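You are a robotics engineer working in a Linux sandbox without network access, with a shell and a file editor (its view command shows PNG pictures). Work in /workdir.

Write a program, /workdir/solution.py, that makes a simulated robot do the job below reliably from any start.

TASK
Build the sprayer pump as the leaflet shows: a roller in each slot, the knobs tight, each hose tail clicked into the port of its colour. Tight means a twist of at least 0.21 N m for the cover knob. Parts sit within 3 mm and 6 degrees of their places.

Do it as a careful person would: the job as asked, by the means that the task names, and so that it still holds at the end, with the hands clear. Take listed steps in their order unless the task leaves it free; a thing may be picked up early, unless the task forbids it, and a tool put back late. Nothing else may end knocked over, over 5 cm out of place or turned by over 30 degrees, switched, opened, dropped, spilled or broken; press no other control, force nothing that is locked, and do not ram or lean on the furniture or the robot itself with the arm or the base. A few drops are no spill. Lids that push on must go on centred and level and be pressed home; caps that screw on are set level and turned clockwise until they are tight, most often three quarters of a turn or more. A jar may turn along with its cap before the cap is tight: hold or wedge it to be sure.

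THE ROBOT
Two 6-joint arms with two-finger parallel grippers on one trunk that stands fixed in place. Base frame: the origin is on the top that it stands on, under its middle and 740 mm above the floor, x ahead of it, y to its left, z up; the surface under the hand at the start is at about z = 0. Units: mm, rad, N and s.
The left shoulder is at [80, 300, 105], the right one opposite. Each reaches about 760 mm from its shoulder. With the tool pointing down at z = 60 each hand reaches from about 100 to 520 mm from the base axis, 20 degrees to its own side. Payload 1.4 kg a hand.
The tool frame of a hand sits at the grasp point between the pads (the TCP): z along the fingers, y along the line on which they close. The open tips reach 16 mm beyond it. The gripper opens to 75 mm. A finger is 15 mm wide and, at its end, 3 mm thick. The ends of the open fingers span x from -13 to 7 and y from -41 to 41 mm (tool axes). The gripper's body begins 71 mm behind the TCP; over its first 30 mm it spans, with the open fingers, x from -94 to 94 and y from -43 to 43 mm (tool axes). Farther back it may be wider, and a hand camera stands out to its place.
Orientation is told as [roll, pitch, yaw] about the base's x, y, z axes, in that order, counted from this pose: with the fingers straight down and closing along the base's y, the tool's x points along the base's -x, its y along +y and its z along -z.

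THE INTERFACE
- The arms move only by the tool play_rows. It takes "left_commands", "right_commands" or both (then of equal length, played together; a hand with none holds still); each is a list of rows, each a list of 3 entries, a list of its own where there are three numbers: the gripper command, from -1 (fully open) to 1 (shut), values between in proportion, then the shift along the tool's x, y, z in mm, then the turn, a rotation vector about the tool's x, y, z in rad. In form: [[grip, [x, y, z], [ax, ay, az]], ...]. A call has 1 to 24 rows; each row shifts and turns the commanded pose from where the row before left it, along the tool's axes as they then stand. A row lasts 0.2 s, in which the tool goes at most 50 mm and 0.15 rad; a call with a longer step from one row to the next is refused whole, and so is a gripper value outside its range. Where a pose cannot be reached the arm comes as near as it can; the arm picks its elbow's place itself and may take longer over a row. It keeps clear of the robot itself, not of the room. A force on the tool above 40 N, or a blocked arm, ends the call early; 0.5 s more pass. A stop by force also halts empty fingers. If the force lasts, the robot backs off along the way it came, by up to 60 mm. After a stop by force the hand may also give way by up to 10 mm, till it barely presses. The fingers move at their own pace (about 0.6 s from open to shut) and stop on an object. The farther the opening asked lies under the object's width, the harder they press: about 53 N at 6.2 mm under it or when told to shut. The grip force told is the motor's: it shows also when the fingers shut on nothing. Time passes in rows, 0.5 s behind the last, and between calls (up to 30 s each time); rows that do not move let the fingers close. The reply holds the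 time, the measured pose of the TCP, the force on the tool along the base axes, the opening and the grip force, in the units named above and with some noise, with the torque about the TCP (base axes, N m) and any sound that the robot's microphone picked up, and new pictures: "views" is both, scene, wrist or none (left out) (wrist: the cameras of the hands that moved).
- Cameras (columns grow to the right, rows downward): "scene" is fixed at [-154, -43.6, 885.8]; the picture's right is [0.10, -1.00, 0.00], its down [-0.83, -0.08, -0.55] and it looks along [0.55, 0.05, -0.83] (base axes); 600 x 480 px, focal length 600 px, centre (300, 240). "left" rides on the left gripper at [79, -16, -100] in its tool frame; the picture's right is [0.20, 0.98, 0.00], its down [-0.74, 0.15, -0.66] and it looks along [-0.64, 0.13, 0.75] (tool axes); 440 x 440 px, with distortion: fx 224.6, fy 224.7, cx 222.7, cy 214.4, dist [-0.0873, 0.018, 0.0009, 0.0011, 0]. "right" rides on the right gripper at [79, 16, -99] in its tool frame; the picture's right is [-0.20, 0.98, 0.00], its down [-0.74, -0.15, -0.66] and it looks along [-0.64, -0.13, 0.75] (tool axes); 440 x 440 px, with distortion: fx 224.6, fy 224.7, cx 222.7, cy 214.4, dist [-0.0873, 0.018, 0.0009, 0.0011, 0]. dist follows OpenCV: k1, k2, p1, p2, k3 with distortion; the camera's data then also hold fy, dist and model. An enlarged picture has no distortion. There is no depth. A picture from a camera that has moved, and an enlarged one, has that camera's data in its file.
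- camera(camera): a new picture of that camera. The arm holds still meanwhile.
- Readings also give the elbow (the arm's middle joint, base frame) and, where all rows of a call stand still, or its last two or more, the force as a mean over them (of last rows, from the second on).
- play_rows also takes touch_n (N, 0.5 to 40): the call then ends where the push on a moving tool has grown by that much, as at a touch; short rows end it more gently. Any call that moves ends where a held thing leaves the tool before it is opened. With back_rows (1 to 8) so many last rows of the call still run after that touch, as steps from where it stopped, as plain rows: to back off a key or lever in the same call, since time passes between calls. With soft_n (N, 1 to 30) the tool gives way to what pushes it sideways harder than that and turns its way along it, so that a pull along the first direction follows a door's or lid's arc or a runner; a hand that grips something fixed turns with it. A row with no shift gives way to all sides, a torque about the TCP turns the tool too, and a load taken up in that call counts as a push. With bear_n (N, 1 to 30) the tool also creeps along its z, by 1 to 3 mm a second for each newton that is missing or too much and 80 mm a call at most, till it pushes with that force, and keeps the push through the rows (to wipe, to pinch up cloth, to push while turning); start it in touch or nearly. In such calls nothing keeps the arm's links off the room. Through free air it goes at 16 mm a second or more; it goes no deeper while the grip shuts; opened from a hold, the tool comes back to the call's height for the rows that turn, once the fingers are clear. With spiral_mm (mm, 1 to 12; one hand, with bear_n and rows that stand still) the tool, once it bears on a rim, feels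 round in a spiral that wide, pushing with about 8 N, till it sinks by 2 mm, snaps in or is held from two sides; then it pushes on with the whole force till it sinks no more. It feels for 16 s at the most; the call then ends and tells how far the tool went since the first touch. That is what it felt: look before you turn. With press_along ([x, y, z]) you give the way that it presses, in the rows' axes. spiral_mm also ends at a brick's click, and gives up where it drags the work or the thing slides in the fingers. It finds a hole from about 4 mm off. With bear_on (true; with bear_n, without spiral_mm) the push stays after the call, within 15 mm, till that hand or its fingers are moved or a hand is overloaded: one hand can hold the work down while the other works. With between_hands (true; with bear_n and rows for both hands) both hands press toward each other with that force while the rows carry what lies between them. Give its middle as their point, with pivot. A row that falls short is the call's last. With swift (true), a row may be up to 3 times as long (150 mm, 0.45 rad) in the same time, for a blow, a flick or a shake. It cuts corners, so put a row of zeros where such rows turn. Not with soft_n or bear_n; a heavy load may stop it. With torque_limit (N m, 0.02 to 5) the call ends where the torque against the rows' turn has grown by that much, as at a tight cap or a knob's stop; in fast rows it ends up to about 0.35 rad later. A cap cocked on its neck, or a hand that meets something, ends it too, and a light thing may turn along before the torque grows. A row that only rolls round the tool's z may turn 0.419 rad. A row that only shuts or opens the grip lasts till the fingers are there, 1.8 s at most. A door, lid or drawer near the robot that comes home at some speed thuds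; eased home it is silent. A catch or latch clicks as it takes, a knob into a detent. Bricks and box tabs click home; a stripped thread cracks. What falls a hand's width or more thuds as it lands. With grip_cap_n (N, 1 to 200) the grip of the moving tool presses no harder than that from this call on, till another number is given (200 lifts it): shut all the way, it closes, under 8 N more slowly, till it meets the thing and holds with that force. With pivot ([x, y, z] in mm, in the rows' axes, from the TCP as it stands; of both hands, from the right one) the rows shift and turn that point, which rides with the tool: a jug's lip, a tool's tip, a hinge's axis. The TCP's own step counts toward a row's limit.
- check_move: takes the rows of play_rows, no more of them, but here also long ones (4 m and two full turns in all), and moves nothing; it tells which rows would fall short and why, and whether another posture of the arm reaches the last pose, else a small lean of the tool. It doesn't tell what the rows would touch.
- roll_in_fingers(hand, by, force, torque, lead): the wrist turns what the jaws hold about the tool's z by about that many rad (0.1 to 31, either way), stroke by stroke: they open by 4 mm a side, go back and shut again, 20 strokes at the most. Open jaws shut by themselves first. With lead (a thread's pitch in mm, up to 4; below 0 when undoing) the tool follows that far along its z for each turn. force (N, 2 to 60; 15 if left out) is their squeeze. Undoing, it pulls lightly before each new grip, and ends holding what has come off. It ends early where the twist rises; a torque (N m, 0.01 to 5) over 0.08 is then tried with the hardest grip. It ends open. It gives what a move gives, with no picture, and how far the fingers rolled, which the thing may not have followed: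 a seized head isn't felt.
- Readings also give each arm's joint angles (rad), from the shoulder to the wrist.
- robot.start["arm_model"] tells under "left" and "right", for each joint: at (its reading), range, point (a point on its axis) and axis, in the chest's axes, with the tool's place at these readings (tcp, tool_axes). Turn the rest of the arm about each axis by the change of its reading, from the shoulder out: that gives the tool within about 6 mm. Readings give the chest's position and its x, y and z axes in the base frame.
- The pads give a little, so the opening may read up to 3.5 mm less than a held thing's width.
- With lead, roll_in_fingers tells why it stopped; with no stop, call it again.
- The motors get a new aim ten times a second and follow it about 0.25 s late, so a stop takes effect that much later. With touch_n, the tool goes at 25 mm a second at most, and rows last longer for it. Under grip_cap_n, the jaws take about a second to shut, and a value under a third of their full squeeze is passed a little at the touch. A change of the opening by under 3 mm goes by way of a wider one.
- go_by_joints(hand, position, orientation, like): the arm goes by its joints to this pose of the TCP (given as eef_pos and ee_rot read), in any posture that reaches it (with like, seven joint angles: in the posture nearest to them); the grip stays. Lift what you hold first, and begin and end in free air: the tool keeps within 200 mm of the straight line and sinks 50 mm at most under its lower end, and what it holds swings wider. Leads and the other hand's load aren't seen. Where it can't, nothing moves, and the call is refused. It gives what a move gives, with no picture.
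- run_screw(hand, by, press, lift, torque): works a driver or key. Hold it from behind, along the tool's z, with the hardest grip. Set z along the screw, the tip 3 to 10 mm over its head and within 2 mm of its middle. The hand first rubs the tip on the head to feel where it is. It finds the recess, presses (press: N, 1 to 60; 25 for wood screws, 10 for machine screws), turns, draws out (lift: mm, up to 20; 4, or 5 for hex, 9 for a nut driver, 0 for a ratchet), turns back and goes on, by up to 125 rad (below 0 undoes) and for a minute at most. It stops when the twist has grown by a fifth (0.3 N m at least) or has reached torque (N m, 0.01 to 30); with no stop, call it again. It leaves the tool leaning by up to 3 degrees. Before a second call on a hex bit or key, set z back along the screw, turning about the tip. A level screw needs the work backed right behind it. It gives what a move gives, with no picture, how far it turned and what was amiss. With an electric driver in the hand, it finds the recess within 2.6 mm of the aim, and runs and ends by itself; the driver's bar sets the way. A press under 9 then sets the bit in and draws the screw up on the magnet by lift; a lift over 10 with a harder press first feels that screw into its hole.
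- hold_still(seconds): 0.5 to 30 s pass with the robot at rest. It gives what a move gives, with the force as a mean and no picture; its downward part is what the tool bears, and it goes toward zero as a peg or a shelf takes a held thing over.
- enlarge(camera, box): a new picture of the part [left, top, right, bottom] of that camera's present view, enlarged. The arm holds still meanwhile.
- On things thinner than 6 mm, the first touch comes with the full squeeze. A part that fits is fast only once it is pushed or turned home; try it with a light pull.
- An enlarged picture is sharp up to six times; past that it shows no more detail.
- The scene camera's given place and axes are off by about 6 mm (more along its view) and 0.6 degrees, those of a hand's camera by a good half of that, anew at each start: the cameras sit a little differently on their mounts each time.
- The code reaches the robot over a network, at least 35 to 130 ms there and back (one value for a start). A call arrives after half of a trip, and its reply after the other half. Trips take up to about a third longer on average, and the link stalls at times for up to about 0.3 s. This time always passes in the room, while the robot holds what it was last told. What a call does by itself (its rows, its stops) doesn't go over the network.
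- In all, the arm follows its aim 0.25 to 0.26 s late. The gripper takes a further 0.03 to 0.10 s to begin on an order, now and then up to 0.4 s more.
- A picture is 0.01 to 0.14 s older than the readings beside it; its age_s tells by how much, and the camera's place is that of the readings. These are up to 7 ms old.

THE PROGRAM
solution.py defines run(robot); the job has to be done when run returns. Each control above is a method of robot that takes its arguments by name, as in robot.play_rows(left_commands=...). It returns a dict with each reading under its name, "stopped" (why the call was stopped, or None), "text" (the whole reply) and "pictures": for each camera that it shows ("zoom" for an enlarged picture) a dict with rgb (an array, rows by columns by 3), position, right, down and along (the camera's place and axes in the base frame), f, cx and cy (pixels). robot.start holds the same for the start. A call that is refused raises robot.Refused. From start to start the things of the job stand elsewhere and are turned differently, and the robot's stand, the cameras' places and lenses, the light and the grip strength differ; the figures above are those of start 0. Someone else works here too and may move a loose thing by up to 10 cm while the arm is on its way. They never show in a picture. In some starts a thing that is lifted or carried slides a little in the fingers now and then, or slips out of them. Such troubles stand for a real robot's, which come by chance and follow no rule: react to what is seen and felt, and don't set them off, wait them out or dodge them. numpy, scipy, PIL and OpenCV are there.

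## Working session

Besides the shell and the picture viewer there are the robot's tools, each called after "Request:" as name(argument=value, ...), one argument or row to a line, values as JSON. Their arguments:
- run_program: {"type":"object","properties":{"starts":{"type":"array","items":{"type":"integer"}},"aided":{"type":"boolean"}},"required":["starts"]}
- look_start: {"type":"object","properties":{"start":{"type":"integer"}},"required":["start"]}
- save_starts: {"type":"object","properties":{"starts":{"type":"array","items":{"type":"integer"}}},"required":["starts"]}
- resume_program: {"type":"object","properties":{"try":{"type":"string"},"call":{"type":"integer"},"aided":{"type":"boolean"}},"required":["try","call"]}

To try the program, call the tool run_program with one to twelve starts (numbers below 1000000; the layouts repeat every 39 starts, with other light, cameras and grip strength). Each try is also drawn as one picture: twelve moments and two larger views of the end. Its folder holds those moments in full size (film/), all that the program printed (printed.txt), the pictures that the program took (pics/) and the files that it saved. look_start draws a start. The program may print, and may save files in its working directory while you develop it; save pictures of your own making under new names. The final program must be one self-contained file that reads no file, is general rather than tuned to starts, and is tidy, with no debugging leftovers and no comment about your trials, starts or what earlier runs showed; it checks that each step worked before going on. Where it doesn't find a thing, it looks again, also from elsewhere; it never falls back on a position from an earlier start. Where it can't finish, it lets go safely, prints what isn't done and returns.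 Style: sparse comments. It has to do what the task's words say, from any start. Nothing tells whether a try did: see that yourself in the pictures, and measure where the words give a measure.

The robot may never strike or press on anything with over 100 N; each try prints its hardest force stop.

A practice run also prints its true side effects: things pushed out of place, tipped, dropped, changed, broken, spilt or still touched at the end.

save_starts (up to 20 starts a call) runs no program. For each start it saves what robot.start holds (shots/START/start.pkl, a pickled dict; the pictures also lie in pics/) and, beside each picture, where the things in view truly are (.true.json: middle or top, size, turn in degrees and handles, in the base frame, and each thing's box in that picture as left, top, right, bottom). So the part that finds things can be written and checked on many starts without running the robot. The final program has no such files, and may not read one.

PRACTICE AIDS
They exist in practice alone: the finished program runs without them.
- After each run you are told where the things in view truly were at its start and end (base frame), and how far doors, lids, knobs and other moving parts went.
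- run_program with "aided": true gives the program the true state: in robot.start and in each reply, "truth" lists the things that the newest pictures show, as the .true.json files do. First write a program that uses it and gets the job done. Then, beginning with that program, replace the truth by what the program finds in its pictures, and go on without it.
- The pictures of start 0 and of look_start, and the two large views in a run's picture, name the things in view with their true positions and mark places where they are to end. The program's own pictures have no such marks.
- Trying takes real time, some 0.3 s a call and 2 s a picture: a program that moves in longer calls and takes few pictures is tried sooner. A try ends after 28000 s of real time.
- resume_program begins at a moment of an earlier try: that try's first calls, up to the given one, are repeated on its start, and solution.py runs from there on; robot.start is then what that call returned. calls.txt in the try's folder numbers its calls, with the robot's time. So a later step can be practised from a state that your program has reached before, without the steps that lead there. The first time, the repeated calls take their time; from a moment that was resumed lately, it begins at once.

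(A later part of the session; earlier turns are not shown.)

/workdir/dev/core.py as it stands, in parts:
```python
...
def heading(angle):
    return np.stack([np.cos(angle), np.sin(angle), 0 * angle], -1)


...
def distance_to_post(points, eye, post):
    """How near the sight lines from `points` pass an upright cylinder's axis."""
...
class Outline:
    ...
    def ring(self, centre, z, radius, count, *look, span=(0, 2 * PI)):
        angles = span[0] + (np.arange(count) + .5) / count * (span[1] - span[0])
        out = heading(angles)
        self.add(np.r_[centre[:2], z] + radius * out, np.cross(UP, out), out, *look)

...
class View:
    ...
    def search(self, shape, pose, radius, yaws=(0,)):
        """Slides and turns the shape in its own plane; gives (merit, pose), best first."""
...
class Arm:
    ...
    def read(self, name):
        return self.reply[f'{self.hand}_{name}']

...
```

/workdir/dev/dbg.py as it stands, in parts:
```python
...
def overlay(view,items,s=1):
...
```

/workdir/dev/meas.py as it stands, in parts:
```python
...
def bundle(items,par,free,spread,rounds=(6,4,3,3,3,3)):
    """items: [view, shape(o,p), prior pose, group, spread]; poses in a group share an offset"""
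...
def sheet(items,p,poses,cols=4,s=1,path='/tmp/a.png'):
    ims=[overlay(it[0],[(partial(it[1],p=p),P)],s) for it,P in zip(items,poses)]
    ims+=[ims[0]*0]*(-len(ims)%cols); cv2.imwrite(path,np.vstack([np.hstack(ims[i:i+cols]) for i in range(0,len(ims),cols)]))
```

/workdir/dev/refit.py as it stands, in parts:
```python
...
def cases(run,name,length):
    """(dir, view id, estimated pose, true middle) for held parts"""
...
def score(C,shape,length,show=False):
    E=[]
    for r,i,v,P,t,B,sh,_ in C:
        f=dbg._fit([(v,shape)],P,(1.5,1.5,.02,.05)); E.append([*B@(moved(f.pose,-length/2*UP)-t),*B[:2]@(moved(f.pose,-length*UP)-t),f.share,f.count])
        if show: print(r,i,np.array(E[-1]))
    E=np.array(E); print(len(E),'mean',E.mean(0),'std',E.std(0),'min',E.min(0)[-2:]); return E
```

View /tmp/a.png

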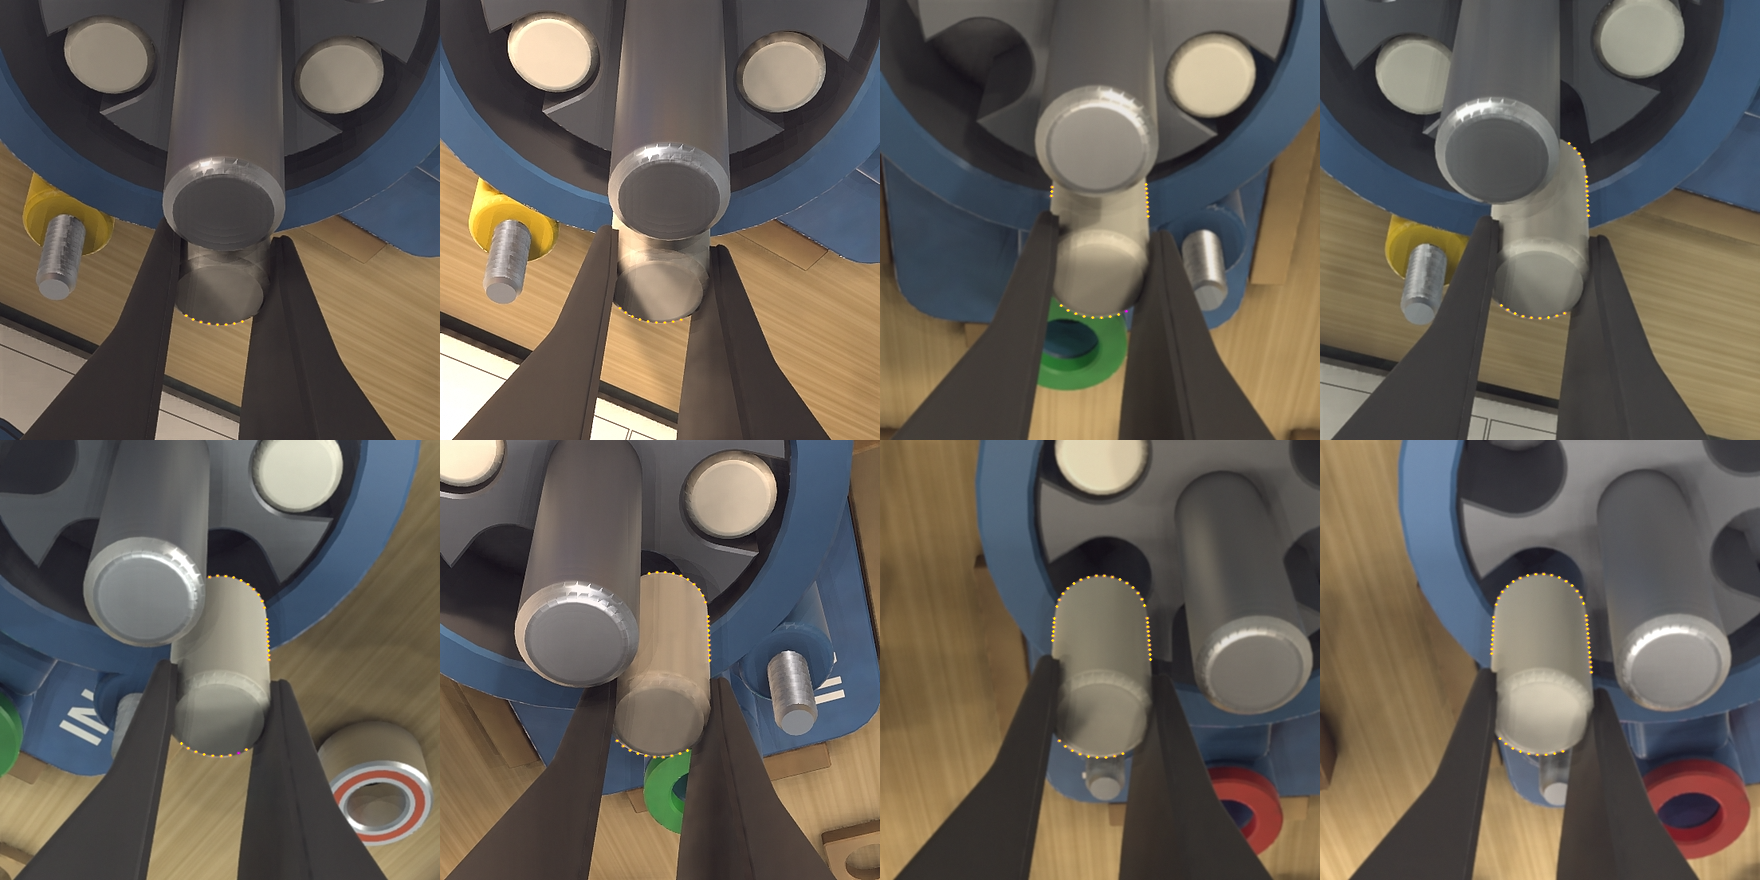

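```bash
cd /workdir && cat > /tmp/h.py <<'E'
import re,glob,numpy as np
for s in range(12):
    L=open(f'/workdir/runs/025_start{s}/dbg.txt').read().split('\n'); H=[]; out=[]; step=''
    for l in L+['STEP end call']:
        if l.startswith('STEP'):
            if 'roller' in step: out.append(' '.join(H))
            step=l[5:].split(' call')[0]; H=[]
        m=re.search(r'ERR \w+ ahead (\S+) aside (\S+)',l)
        if m: H.append('%.1f,%.1f'%(float(m[1]),float(m[2])))
        m=re.search(r'RET lower (\S+)',l)
        if m: H.append('X' if float(m[1])>20 else 'ok')
    print(s,' | '.join(out))
E
python3 /tmp/h.py; awk '/STEP roller 4/{f=1} /STEP roller 5/{f=0} f' runs/025_start4/dbg.txt | cut -c1-170 | sed -n '20,80p'
```

```text
0 0.4,0.6 ok | -0.1,0.1 ok | 0.9,-0.4 ok | 0.1,-0.1 ok | 1.0,-0.2 ok | 1.1,-0.6 ok
1 0.8,-0.2 ok | 0.8,0.8 X 0.5,0.6 ok | 0.8,0.4 ok | 0.9,-0.3 ok | 1.1,-1.2 ok | 
2 
3 0.6,-1.0 X 1.0,0.2 X 0.8,0.1 X 1.4,-0.9 ok | 0.4,0.0 ok | 1.9,-0.8 X 1.2,-0.6 X 1.7,-0.8 X 1.6,-0.1 ok | 0.4,1.3 ok | 0.9,0.6 ok | 
4 1.4,-0.5 ok | 0.9,0.3 ok | 0.6,0.2 ok | 1.3,-0.7 X 1.2,0.1 ok | 0.5,-0.0 ok | 1.2,-0.5 ok
5 
6 0.5,0.2 ok | 0.4,-0.6 ok | 0.8,-0.3 X 0.5,-0.5 X 0.8,-0.5 X 0.5,-0.2 ok | 1.5,0.5 ok | 0.5,-0.9 ok | 0.8,0.2 ok
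7 1.5,0.1 ok | 1.6,0.5 ok | 1.3,-0.1 ok | 1.6,-0.1 ok | 1.0,0.5 ok | 1.1,0.4 ok
8 1.2,0.0 ok | 1.4,0.3 ok | 0.7,-0.3 ok | 0.6,-0.0 ok | 1.4,0.4 ok | 0.6,0.7 ok
9 0.9,-0.1 X 0.5,-0.8 ok | 0.5,0.3 ok | 1.0,-0.3 ok | 1.2,0.4 ok | 1.8,-0.0 X 1.6,-0.6 ok | 0.7,0.0 ok
10 0.8,-0.1 ok | 0.3,0.1 ok | 1.1,-0.3 ok | 1.6,0.2 ok | 2.0,-0.2 ok | 0.8,0.3 ok
11 1.0,-0.2 X 0.8,0.3 X 0.6,0.5 X 1.4,1.5 ok | 0.6,0.3 X 1.4,0.1 ok | 0.9,0.6 X 1.2,0.4 X 0.8,0.1 X 2.0,-0.4 ok | 1.4,0.3 ok | 0.9,0.3 ok | 0.5,0.4 ok
  fit v62 whole_roller (10.10 15.15 108.46 yaw -52.2 lean -0.48 0.20) d [0.19 -0.21 0.48 | 0.30 -0.27 -0.00] share 0.91 n 29
  hold (tool frame) top [0.43 0.33 7.52] foot [ 2.12  0.05 38.47] vs plan [0.54 -0.83 -0.56 | 0.60 -0.08 -0.39]
  fit v63 pump (-0.20 -0.04 0.09 yaw 0.0 lean 0.03 0.07) d [0.53 1.09 0.76 | 0.05 0.08 0.07] share 0.71 n 183
  ERR roller ahead 1.26 aside -0.74 z -1.11
  RET fetch 
  fit v64 seated_rotor (-0.32 -4.39 116.68 yaw 60.0 lean 0.07 0.03) d [0.34 0.41 0.08 | 0.05 -0.02 0.28] share 0.69 n 68
 254  318.7 n1  foot  11.4  14.5  75.8 lag  -0.4  -1.2  -0.2 |  -0.5  -0.4   0.0 F   0.1 -10.5  -3.8 Tz -0.01 s0 1.0 w 14.7 50.4  
 255  319.5 n1  foot  12.4  14.4  72.8 lag   0.5  -1.2  -0.7 |  -0.7  -0.5  -0.1 F  -0.0   6.1   2.4 Tz 0.06 s0 1.0 w 14.7 50.0  
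 256  320.3 n1  foot  12.3  15.3  71.7 lag   0.4  -0.3  -0.2 |  -0.7  -0.5  -0.1 F  -1.1   2.2   2.1 Tz 0.07 s0 1.0 w 14.7 50.3  
 257  321.0 n1  foot  12.7  14.6  66.8 lag   0.8  -0.8  -2.8 |  -1.0  -0.6  -0.1 F  -0.2   9.0   3.5 Tz 0.01 s0 0.2 w 14.7 49.6  
 258  321.8 n1  foot  12.8  17.0  67.6 lag   1.0   1.3  -1.9 |  -0.4  -0.5  -0.1 F   0.1  -6.6  -3.0 Tz 0.02 s0 -0.6 w 14.7 50.0  
 259  322.7 n1  foot  12.3  16.1  67.3 lag   0.4   0.5  -2.3 |  -0.6  -0.5  -0.1 F   0.2   6.7   2.5 Tz 0.01 s0 -0.6 w 14.7 50.2  
 260  323.5 n1  foot  12.5  16.7  67.5 lag   0.7   1.0  -2.1 |  -0.4  -0.4  -0.1 F   0.9  -4.8  -3.5 Tz -0.01 s0 -1.0 w 14.7 49.8  
 261  324.2 n1  foot  11.4  16.9  67.7 lag  -0.4   1.1  -1.9 |  -0.4  -0.4   0.1 F  -0.2   0.2  -1.2 Tz 0.03 s0 -1.0 w 14.7 50.0  
 262  325.0 n1  foot  11.4  16.9  67.7 lag  -0.4   1.1  -1.9 |  -0.4  -0.4   0.1 F   0.8  -0.7  -1.9 Tz 0.02 s0 -1.0 w 14.7 49.7  
 263  325.8 n1  foot  11.3  14.8  65.5 lag  -0.5  -0.8  -1.5 |  -0.6  -0.4   0.1 F   0.3  10.2   6.4 Tz 0.03 s0 -0.6 w 14.7 49.3  
 264  326.6 n1  foot  11.8  14.8  65.3 lag  -0.1  -0.7  -0.7 |  -0.7  -0.5   0.1 F  -0.3   4.8   3.5 Tz -0.03 s0 -0.6 w 14.7 50.2  
 265  327.3 n1  foot  11.5  15.0  64.6 lag  -0.3  -0.6   0.6 |  -0.6  -0.5   0.1 F   0.6   7.6   8.9 Tz -0.01 s0 -1.0 w 14.7 50.2  
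 266  328.1 n1  foot  11.5  15.0  64.4 lag  -0.3  -0.6   0.7 |  -0.6  -0.5   0.1 F   0.6  -6.3   2.3 Tz -0.02 s0 -1.0 w 14.7 49.6  
 267  328.9 n1  foot  11.7  14.9  64.1 lag  -0.2  -0.7   2.8 |  -0.6  -0.5   0.1 F   0.5   7.6  12.2 Tz 0.03 s0 -1.0 w 14.7 50.7  
 268  329.7 n1  foot  11.7  15.4  64.3 lag  -0.1  -0.2   2.4 |  -0.6  -0.5  -0.0 F   0.3 -10.4   1.3 Tz 0.02 s0 -1.0 w 14.7 50.1  
 269  330.4 n1  foot  11.1  15.4  64.1 lag  -0.6  -0.1   4.7 |  -0.7  -0.4   0.1 F   0.8   5.9  14.0 Tz 0.03 s0 -1.0 w 14.7 50.1  
  RET lower 29.420276712235896
 270  331.8 n4  foot  11.0  21.8  75.2 lag  -0.7   5.6  -1.9 |   0.4  -0.4   0.0 F   0.4 -11.1  -3.6 Tz 0.03 s0 -1.0 w 14.7 50.1  
 271  332.6 n1  foot  11.3  18.9  73.8 lag  -0.5   3.1  -0.4 |  -0.3  -0.4  -0.1 F  -0.2   0.5   2.4 Tz 0.00 s0 -1.0 w 14.7 50.4  
  fit v65 whole_roller (10.99 18.89 104.65 yaw -52.6 lean -0.11 0.31) d [0.08 -0.19 -0.16 | -0.16 0.24 0.00] share 0.93 n 43
  hold (tool frame) top [0.59 0.23 7.36] foot [ 2.26  0.08 38.31] vs plan [0.73 -0.86 -0.41 | 0.43 0.10 -0.47]
  fit v66 pump (-0.91 0.34 0.00 yaw -0.0 lean 0.15 0.09) d [-0.71 0.39 -0.09 | -0.02 0.11 -0.01] share 0.71 n 184
  ERR roller ahead 1.18 aside 0.10 z 0.20
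 274  333.6 n1  foot  10.8  16.7  69.1 lag  -0.3   0.9  -2.9 |  -0.9  -0.3  -0.0 F   1.4  10.6   3.3 Tz 0.02 s0 -1.0 w 14.7 50.4  
 275  334.5 n1  foot  10.8  15.9  66.1 lag  -0.3   0.1  -3.9 |  -0.9  -0.3  -0.0 F   0.1   0.7  -1.9 Tz -0.02 s0 -1.0 w 14.7 49.1  
 276  335.2 n1  foot  11.0  16.2  63.5 lag  -0.1   0.4  -4.0 |  -0.9  -0.3  -0.0 F  -0.3  12.0   3.1 Tz 0.03 s0 -1.0 w 14.7 49.7  
 277  336.2 n1  foot  10.6  17.1  62.9 lag  -0.4   1.2  -2.4 |  -0.8  -0.3  -0.0 F   0.6   6.8   1.0 Tz 0.01 s0 -1.0 w 14.7 50.0  
 278  337.0 n1  foot  10.9  16.3  59.0 lag  -0.2   0.5  -3.9 |  -0.9  -0.3  -0.0 F   0.2  12.1   2.5 Tz 0.00 s0 -1.0 w 14.7 50.2  
 279  337.8 n1  foot  10.9  16.7  56.8 lag  -0.1   0.9  -3.7 |  -0.8  -0.3  -0.0 F  -0.1  10.9   3.7 Tz 0.00 s0 -1.0 w 14.7 50.0  
 280  338.6 n1  foot  11.2  16.7  54.8 lag   0.1   0.9  -3.9 |  -0.9  -0.3  -0.0 F   0.3  12.1   2.3 Tz 0.01 s0 -1.0 w 14.7 50.4  
 281  339.3 n1  foot  10.9  16.5  53.0 lag  -0.2   0.7  -3.3 |  -0.9  -0.3  -0.0 F  -0.3  12.1   2.6 Tz 0.02 s0 -1.0 w 14.7 49.7  
 282  340.1 n1  foot  10.8  16.5  50.8 lag  -0.3   0.6  -3.3 |  -0.8  -0.3  -0.0 F  -0.0  10.5   2.6 Tz 0.04 s0 -1.0 w 14.7 50.3  
 283  340.9 n1  foot  10.8  16.3  48.5 lag  -0.2   0.4  -3.3 |  -0.8  -0.3  -0.0 F   0.5  11.7   2.7 Tz 0.04 s0 -1.0 w 14.7 50.0  
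 284  341.7 n1  foot  10.9  16.5  45.4 lag  -0.2   0.6  -4.2 |  -0.8  -0.3  -0.0 F   0.0  11.8   2.4 Tz 0.01 s0 -1.0 w 14.7 49.9  
  RET lower 10.804035492646669
  RET insert 
 285  342.7 n1  foot  10.2  17.4  45.1 lag  -0.9   0.9  -0.3 |  -0.0  -0.2   0.2 F   1.6 -11.0  -2.4 Tz 0.06 s0 -1.0 w 14.7 50.0  
 286  344.0 n3  foot  10.2  17.2  44.7 lag  -0.8   0.8  -0.7 |  -0.2  -0.3   0.2 F   0.1   4.2   1.9 Tz 0.03 s0 -1.0 w 24.2 0.1  
 287  345.4 n4  tip    8.7  22.5  84.7 lag  -1.5   3.7  -1.3 |   0.6   0.0   0.2 F   1.2 -11.1  -4.6 Tz 0.04 s0 -1.0 w 24.2 0.0  
  fit v67 seated_roller (11.06 15.74 66.06 yaw -52.5 lean 0.58 0.51) d [0.65 -0.34 0.51 | -0.59 -0.07 -0.00] share 0.82 n 36
  SEAT roller [ 0.13 -0.72  0.51]
  SEATT roller est seat (10.93 16.47 65.55 yaw -52.5 lean 0.15 0.09) true [11.3 15.1 50. ] 314.0 0 [34.0, 65.0]
```

```bash
cd /workdir && cat > dev/r_knob.py <<'E'
from refit import *
C=cases('025','knob',24)
E=score(C,knob_shape,24)
ims=[]
for k in (0,1,2,3,8,9,10,11):
    r,i,v,P,t,B,sh,_=C[k]; print(r,i,E[k]); ims.append(overlay(v,[(knob_shape,P)]))
cv2.imwrite('/tmp/a.png',np.vstack([np.hstack(ims[:4]),np.hstack(ims[4:])]))
E
cd dev && python3 r_knob.py
```

```text
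22 mean [ 0.66 -0.81  1.03  0.7  -0.88  0.87 82.95] std [0.46 0.5  0.7  0.48 0.49 0.07 6.36] min [ 0.7 68. ]
025_start0 104 [-0.08 -0.38  1.26 -0.13 -0.39  0.76 73.  ]
025_start0 129 [ 0.24 -1.11  1.19  0.28 -1.24  0.88 84.  ]
025_start0 153 [ 0.22 -0.61  0.3   0.25 -0.71  0.85 82.  ]
025_start10 104 [ 1.12 -0.5  -0.08  1.17 -0.64  0.7  68.  ]
025_start11 164 [ 0.27 -0.67  0.81  0.35 -0.5   0.91 86.  ]
025_start4 106 [ 1.09 -1.44  1.36  1.06 -1.58  0.74 70.  ]
025_start4 129 [ 0.84 -1.36  2.44  0.88 -1.37  0.92 89.  ]
025_start4 149 [ 0.41 -0.88  0.54  0.34 -0.95  0.89 85.  ]
```

View /tmp/a.png

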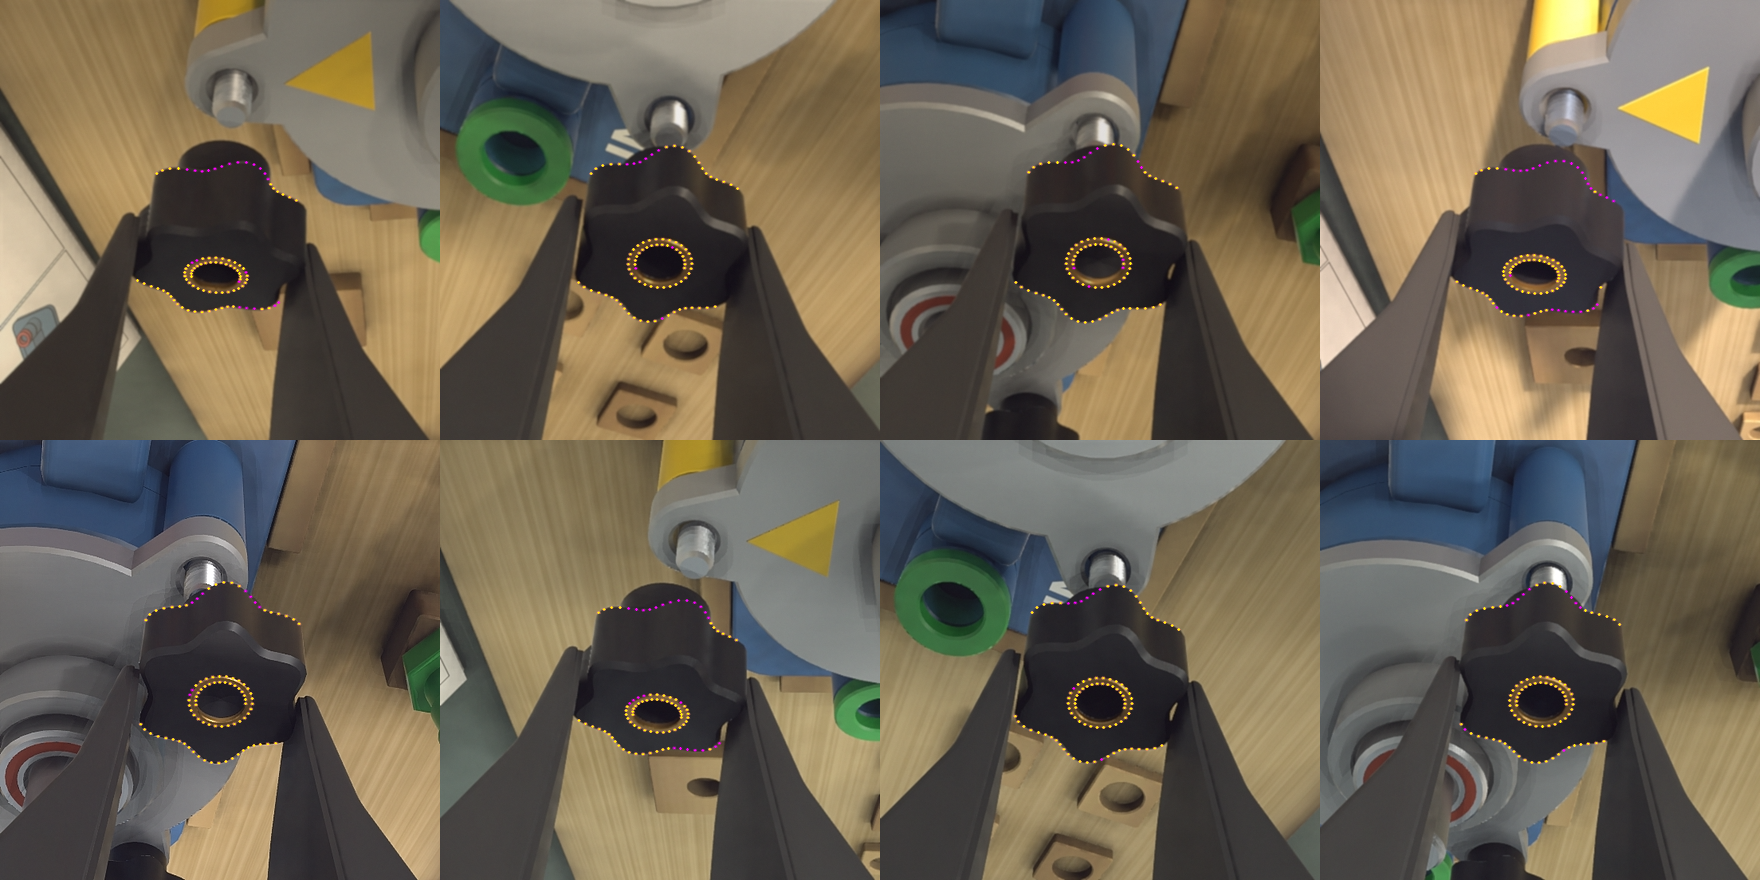

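```bash
cd /workdir && cat > dev/m_knob2.py <<'E'
from refit import *
def knob(o,p):
    angles = (np.arange(72) + .5) * PI / 36
    radial, radius = heading(angles), (p['r'] + p['a'] * np.cos(6 * angles))[:, None]
    along = np.cross(UP, radial) * radius - 9.2 * np.sin(6 * angles)[:, None] * radial
    along /= norm(along, axis=1)[:, None]
    out, facing = np.cross(along, UP), o.facing(radial, radial)
    rim = radius * radial
    upper = ((out + UP) @ o.eye < 0)[:, None]
    top = rim - p['c'] * np.where(upper, out, UP)
    o.add(top[facing < 0], along[facing < 0], out[facing < 0], 'dark', .2, FAR, .15)
    low = rim + p['b'] * UP
    behind = low + (low - o.eye) * 11 / (o.eye[2] + 13)
    shown = (facing > .4) & (distance_to_post(behind, o.eye, (0, 0, 9, -24, -13)) > 9.7)
    o.add(low[shown], along[shown], out[shown], 'dark', .2, NEAR, .15)
    o.ring(MID, p['z1'], p['r1'], 30, 'warm', .3)
    o.ring(MID, p['z2'], p['r2'], 30, 'dark', .3, NEAR, -.3)
par=dict(r=14.53,a=1.54,c=1.3,b=-13.1,r1=5.6,z1=0,r2=4.4,z2=.08)
if __name__=='__main__':
    C=cases('025','knob',24)
    items=[[v,knob,P,f'{r}{i}',(1.5,1.5,.015,.1)] for r,i,v,P,t,B,sh,_ in C[:12]]
    p,poses=bundle(items,par,['a','c','b','r1','z1','r2','z2'],(.05,.05,.001,.001),rounds=(5,4,3,3))
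    sheet(items[:8],p,poses)
    score(C,partial(knob,p=p),24)
E
cd dev && time python3 m_knob2.py
```

```text
{'a': 1.54, 'c': 1.27, 'b': -13.18, 'r1': 5.62, 'z1': 0.15, 'r2': 4.38, 'z2': 0.18}
(-1.28 54.76 123.32 yaw 88.6 lean -1.48 0.01) dev [ 0.  0. -0.] [-0.01 -0.   -0.  ] 82
(-49.53 -27.53 122.72 yaw -167.3 lean 0.54 -0.63) dev [ 0.  0. -0.] [-0. -0. -0.] 80
(48.15 -28.77 119.29 yaw 120.5 lean 0.42 -0.56) dev [ 0.  0. -0.] [ 0. -0. -0.] 81
(-1.13 57.82 121.83 yaw 96.6 lean -0.67 -0.65) dev [ 0.  0. -0.] [-0.  0. -0.] 76
(-47.69 -30.03 120.34 yaw 132.2 lean 0.27 0.13) dev [ 0.  0. -0.] [ 0. -0. -0.] 86
(48.26 -25.58 121.54 yaw 124.5 lean 0.65 -0.91) dev [ 0.  0. -0.] [ 0. -0.  0.] 83
(-0.36 59.60 121.80 yaw 89.0 lean -0.45 0.23) dev [ 0.  0. -0.] [-0. -0. -0.] 83
(-48.08 -26.85 123.20 yaw -163.9 lean 0.49 -0.41) dev [ 0.  0. -0.] [-0. -0. -0.] 85
(46.81 -32.16 116.81 yaw 128.6 lean 0.38 0.77) dev [ 0.  0. -0.] [ 0. -0. -0.] 82
(-1.00 59.40 122.87 yaw 96.4 lean -1.04 -0.79) dev [ 0.  0. -0.] [-0. -0. -0.] 83
(-48.65 -27.50 121.71 yaw 132.8 lean 0.27 0.01) dev [ 0.  0. -0.] [ 0. -0. -0.] 86
(47.43 -26.83 118.90 yaw -175.4 lean -0.20 -0.45) dev [ 0.  0. -0.] [-0. -0. -0.] 83
22 mean [ 1.1  -0.84  0.42  1.12 -0.93  0.97 81.  ] std [0.5  0.49 0.7  0.51 0.48 0.02 3.38] min [ 0.89 74.  ]
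real	0m9.908s
user	0m11.722s
sys	0m0.935s
```

View /tmp/a.png

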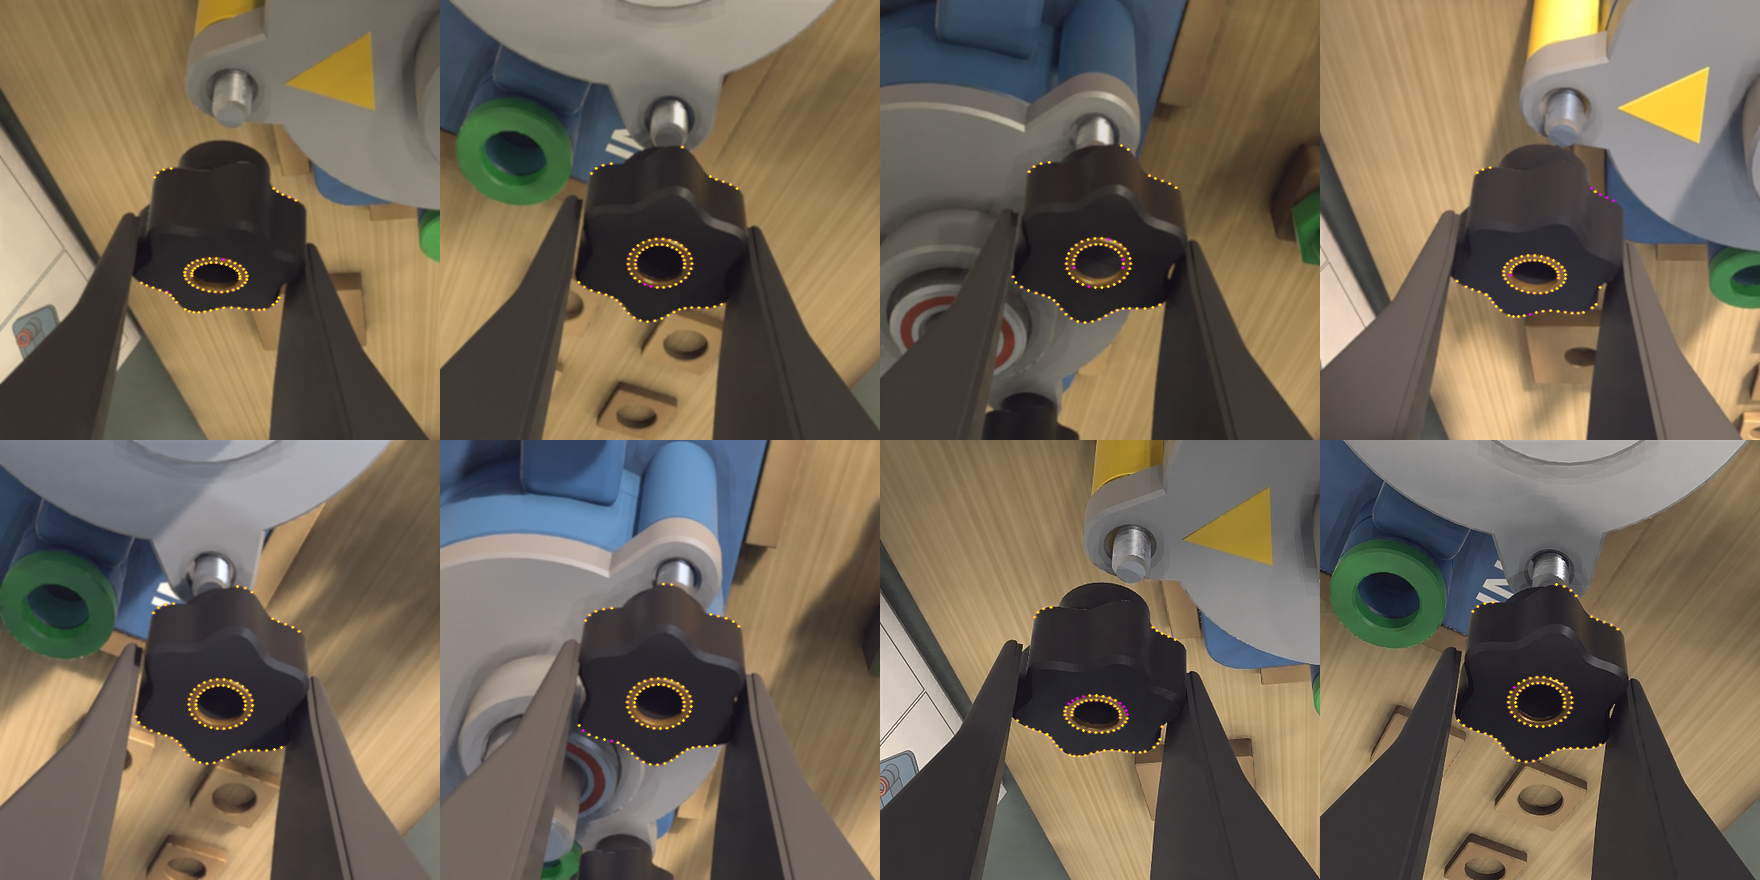

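```bash
cd /workdir && cat > /tmp/h.py <<'E'
import re,glob,numpy as np,collections
D=collections.defaultdict(list)
for s in (0,1,3,4,6,7,8,9,10,11):
    L=open(f'/workdir/runs/025_start{s}/dbg.txt').read().split('\n'); step=''
    for i,l in enumerate(L):
        if l.startswith('STEP'): step=l[5:].split(' call')[0]; n=0; kind=step.split()[0]
        if l.startswith('  hold'):
            k=i-1
            while L[k-1].startswith('  fit'): k-=1
            m=re.search(r'fit v(\d+).*share (\S+) n (\d+)',L[k]); D[kind,min(n,2)].append((float(m[2]),int(m[3]),s,int(m[1]))); n+=1
for k,v in D.items(): print(k,len(v),sorted(v)[:5],'median',np.median([x[0] for x in v]))
E
python3 /tmp/h.py; cat > dev/r_tail.py <<'E'
from refit import *
C=cases('025','tail',58)
ims=[]
for k in (0,1,2,3,4,5,6,7):
    r,i,v,P,t,B,sh,_=C[k]; print(r,i,sh); hue=('green','red')[k%2]; ims.append(overlay(v,[(partial(whole_tail_shape,hue=hue),P)]))
cv2.imwrite('/tmp/a.png',np.vstack([np.hstack(ims[:4]),np.hstack(ims[4:])]))
E
cd dev; python3 r_tail.py
```

```text
('rotor', 0) 10 [(0.84, 101, 6, 28), (0.87, 111, 10, 28), (0.91, 117, 1, 28), (0.91, 117, 3, 28), (0.93, 109, 8, 28)] median 0.94
('rotor', 1) 10 [(0.9, 114, 10, 29), (0.94, 122, 1, 29), (0.95, 112, 8, 29), (0.95, 115, 6, 29), (0.95, 121, 3, 29)] median 0.95
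('rotor', 2) 10 [(0.69, 87, 10, 31), (0.75, 92, 6, 31), (0.76, 96, 7, 31), (0.78, 98, 0, 31), (0.79, 93, 8, 31)] median 0.79
('roller', 0) 58 [(0.5, 23, 7, 45), (0.53, 25, 1, 63), (0.85, 34, 10, 45), (0.87, 41, 10, 61), (0.88, 38, 10, 69)] median 0.96
('roller', 1) 58 [(0.9, 26, 6, 76), (0.91, 29, 4, 62), (0.93, 13, 1, 72), (0.93, 28, 1, 64), (0.93, 28, 7, 62)] median 1.0
('cover', 0) 8 [(0.22, 43, 4, 87), (0.83, 162, 10, 85), (0.84, 163, 6, 91), (0.85, 166, 8, 85), (0.88, 173, 7, 85)] median 0.865
('cover', 1) 8 [(0.84, 166, 10, 86), (0.85, 170, 4, 88), (0.86, 168, 9, 90), (0.87, 170, 7, 86), (0.87, 171, 0, 86)] median 0.87
('cover', 2) 8 [(0.86, 169, 10, 88), (0.88, 171, 6, 94), (0.88, 173, 7, 88), (0.88, 175, 4, 90), (0.89, 175, 0, 88)] median 0.885
('bearing', 0) 8 [(0.94, 100, 0, 94), (0.95, 100, 4, 96), (0.96, 101, 7, 94), (0.96, 101, 11, 108), (0.98, 104, 9, 100)] median 0.97
('bearing', 1) 8 [(0.95, 100, 7, 95), (0.95, 101, 0, 95), (0.96, 100, 6, 101), (0.97, 102, 4, 97), (0.97, 103, 8, 95)] median 0.97
('bearing', 2) 8 [(0.95, 100, 4, 99), (0.95, 100, 7, 97), (0.96, 100, 6, 103), (0.96, 102, 0, 97), (0.96, 102, 9, 103)] median 0.96
('knob', 0) 24 [(0.67, 66, 9, 109), (0.69, 66, 0, 103), (0.69, 66, 7, 103), (0.69, 67, 11, 117), (0.73, 72, 8, 121)] median 0.89
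('knob', 1) 24 [(0.68, 65, 7, 104), (0.7, 68, 11, 118), (0.7, 69, 9, 110), (0.72, 70, 10, 104), (0.74, 71, 4, 106)] median 0.885
('green', 0) 8 [(0.81, 47, 10, 167), (0.84, 49, 8, 186), (0.84, 49, 9, 174), (0.86, 50, 7, 168), (0.88, 53, 6, 172)] median 0.87
('green', 1) 8 [(0.46, 27, 10, 168), (0.61, 36, 9, 175), (0.63, 37, 8, 187), (0.64, 34, 4, 169), (0.65, 39, 6, 173)] median 0.645
('red', 0) 8 [(0.68, 38, 10, 174), (0.95, 54, 6, 179), (0.95, 57, 11, 190), (0.98, 57, 8, 193), (1.0, 55, 0, 179)] median 0.99
('red', 1) 8 [(0.65, 37, 10, 175), (0.67, 39, 9, 182), (0.7, 40, 8, 194), (0.76, 44, 6, 180), (0.77, 44, 7, 176)] median 0.765
('roller', 2) 20 [(0.92, 22, 9, 41), (0.92, 24, 11, 67), (0.93, 28, 6, 61), (0.93, 43, 4, 65), (0.94, 29, 6, 59)] median 1.0
025_start0 173 0.67
025_start0 180 0.82
025_start10 168 0.46
025_start10 175 0.65
025_start11 184 0.73
025_start11 191 0.84
025_start4 169 0.64
025_start4 176 0.8
```

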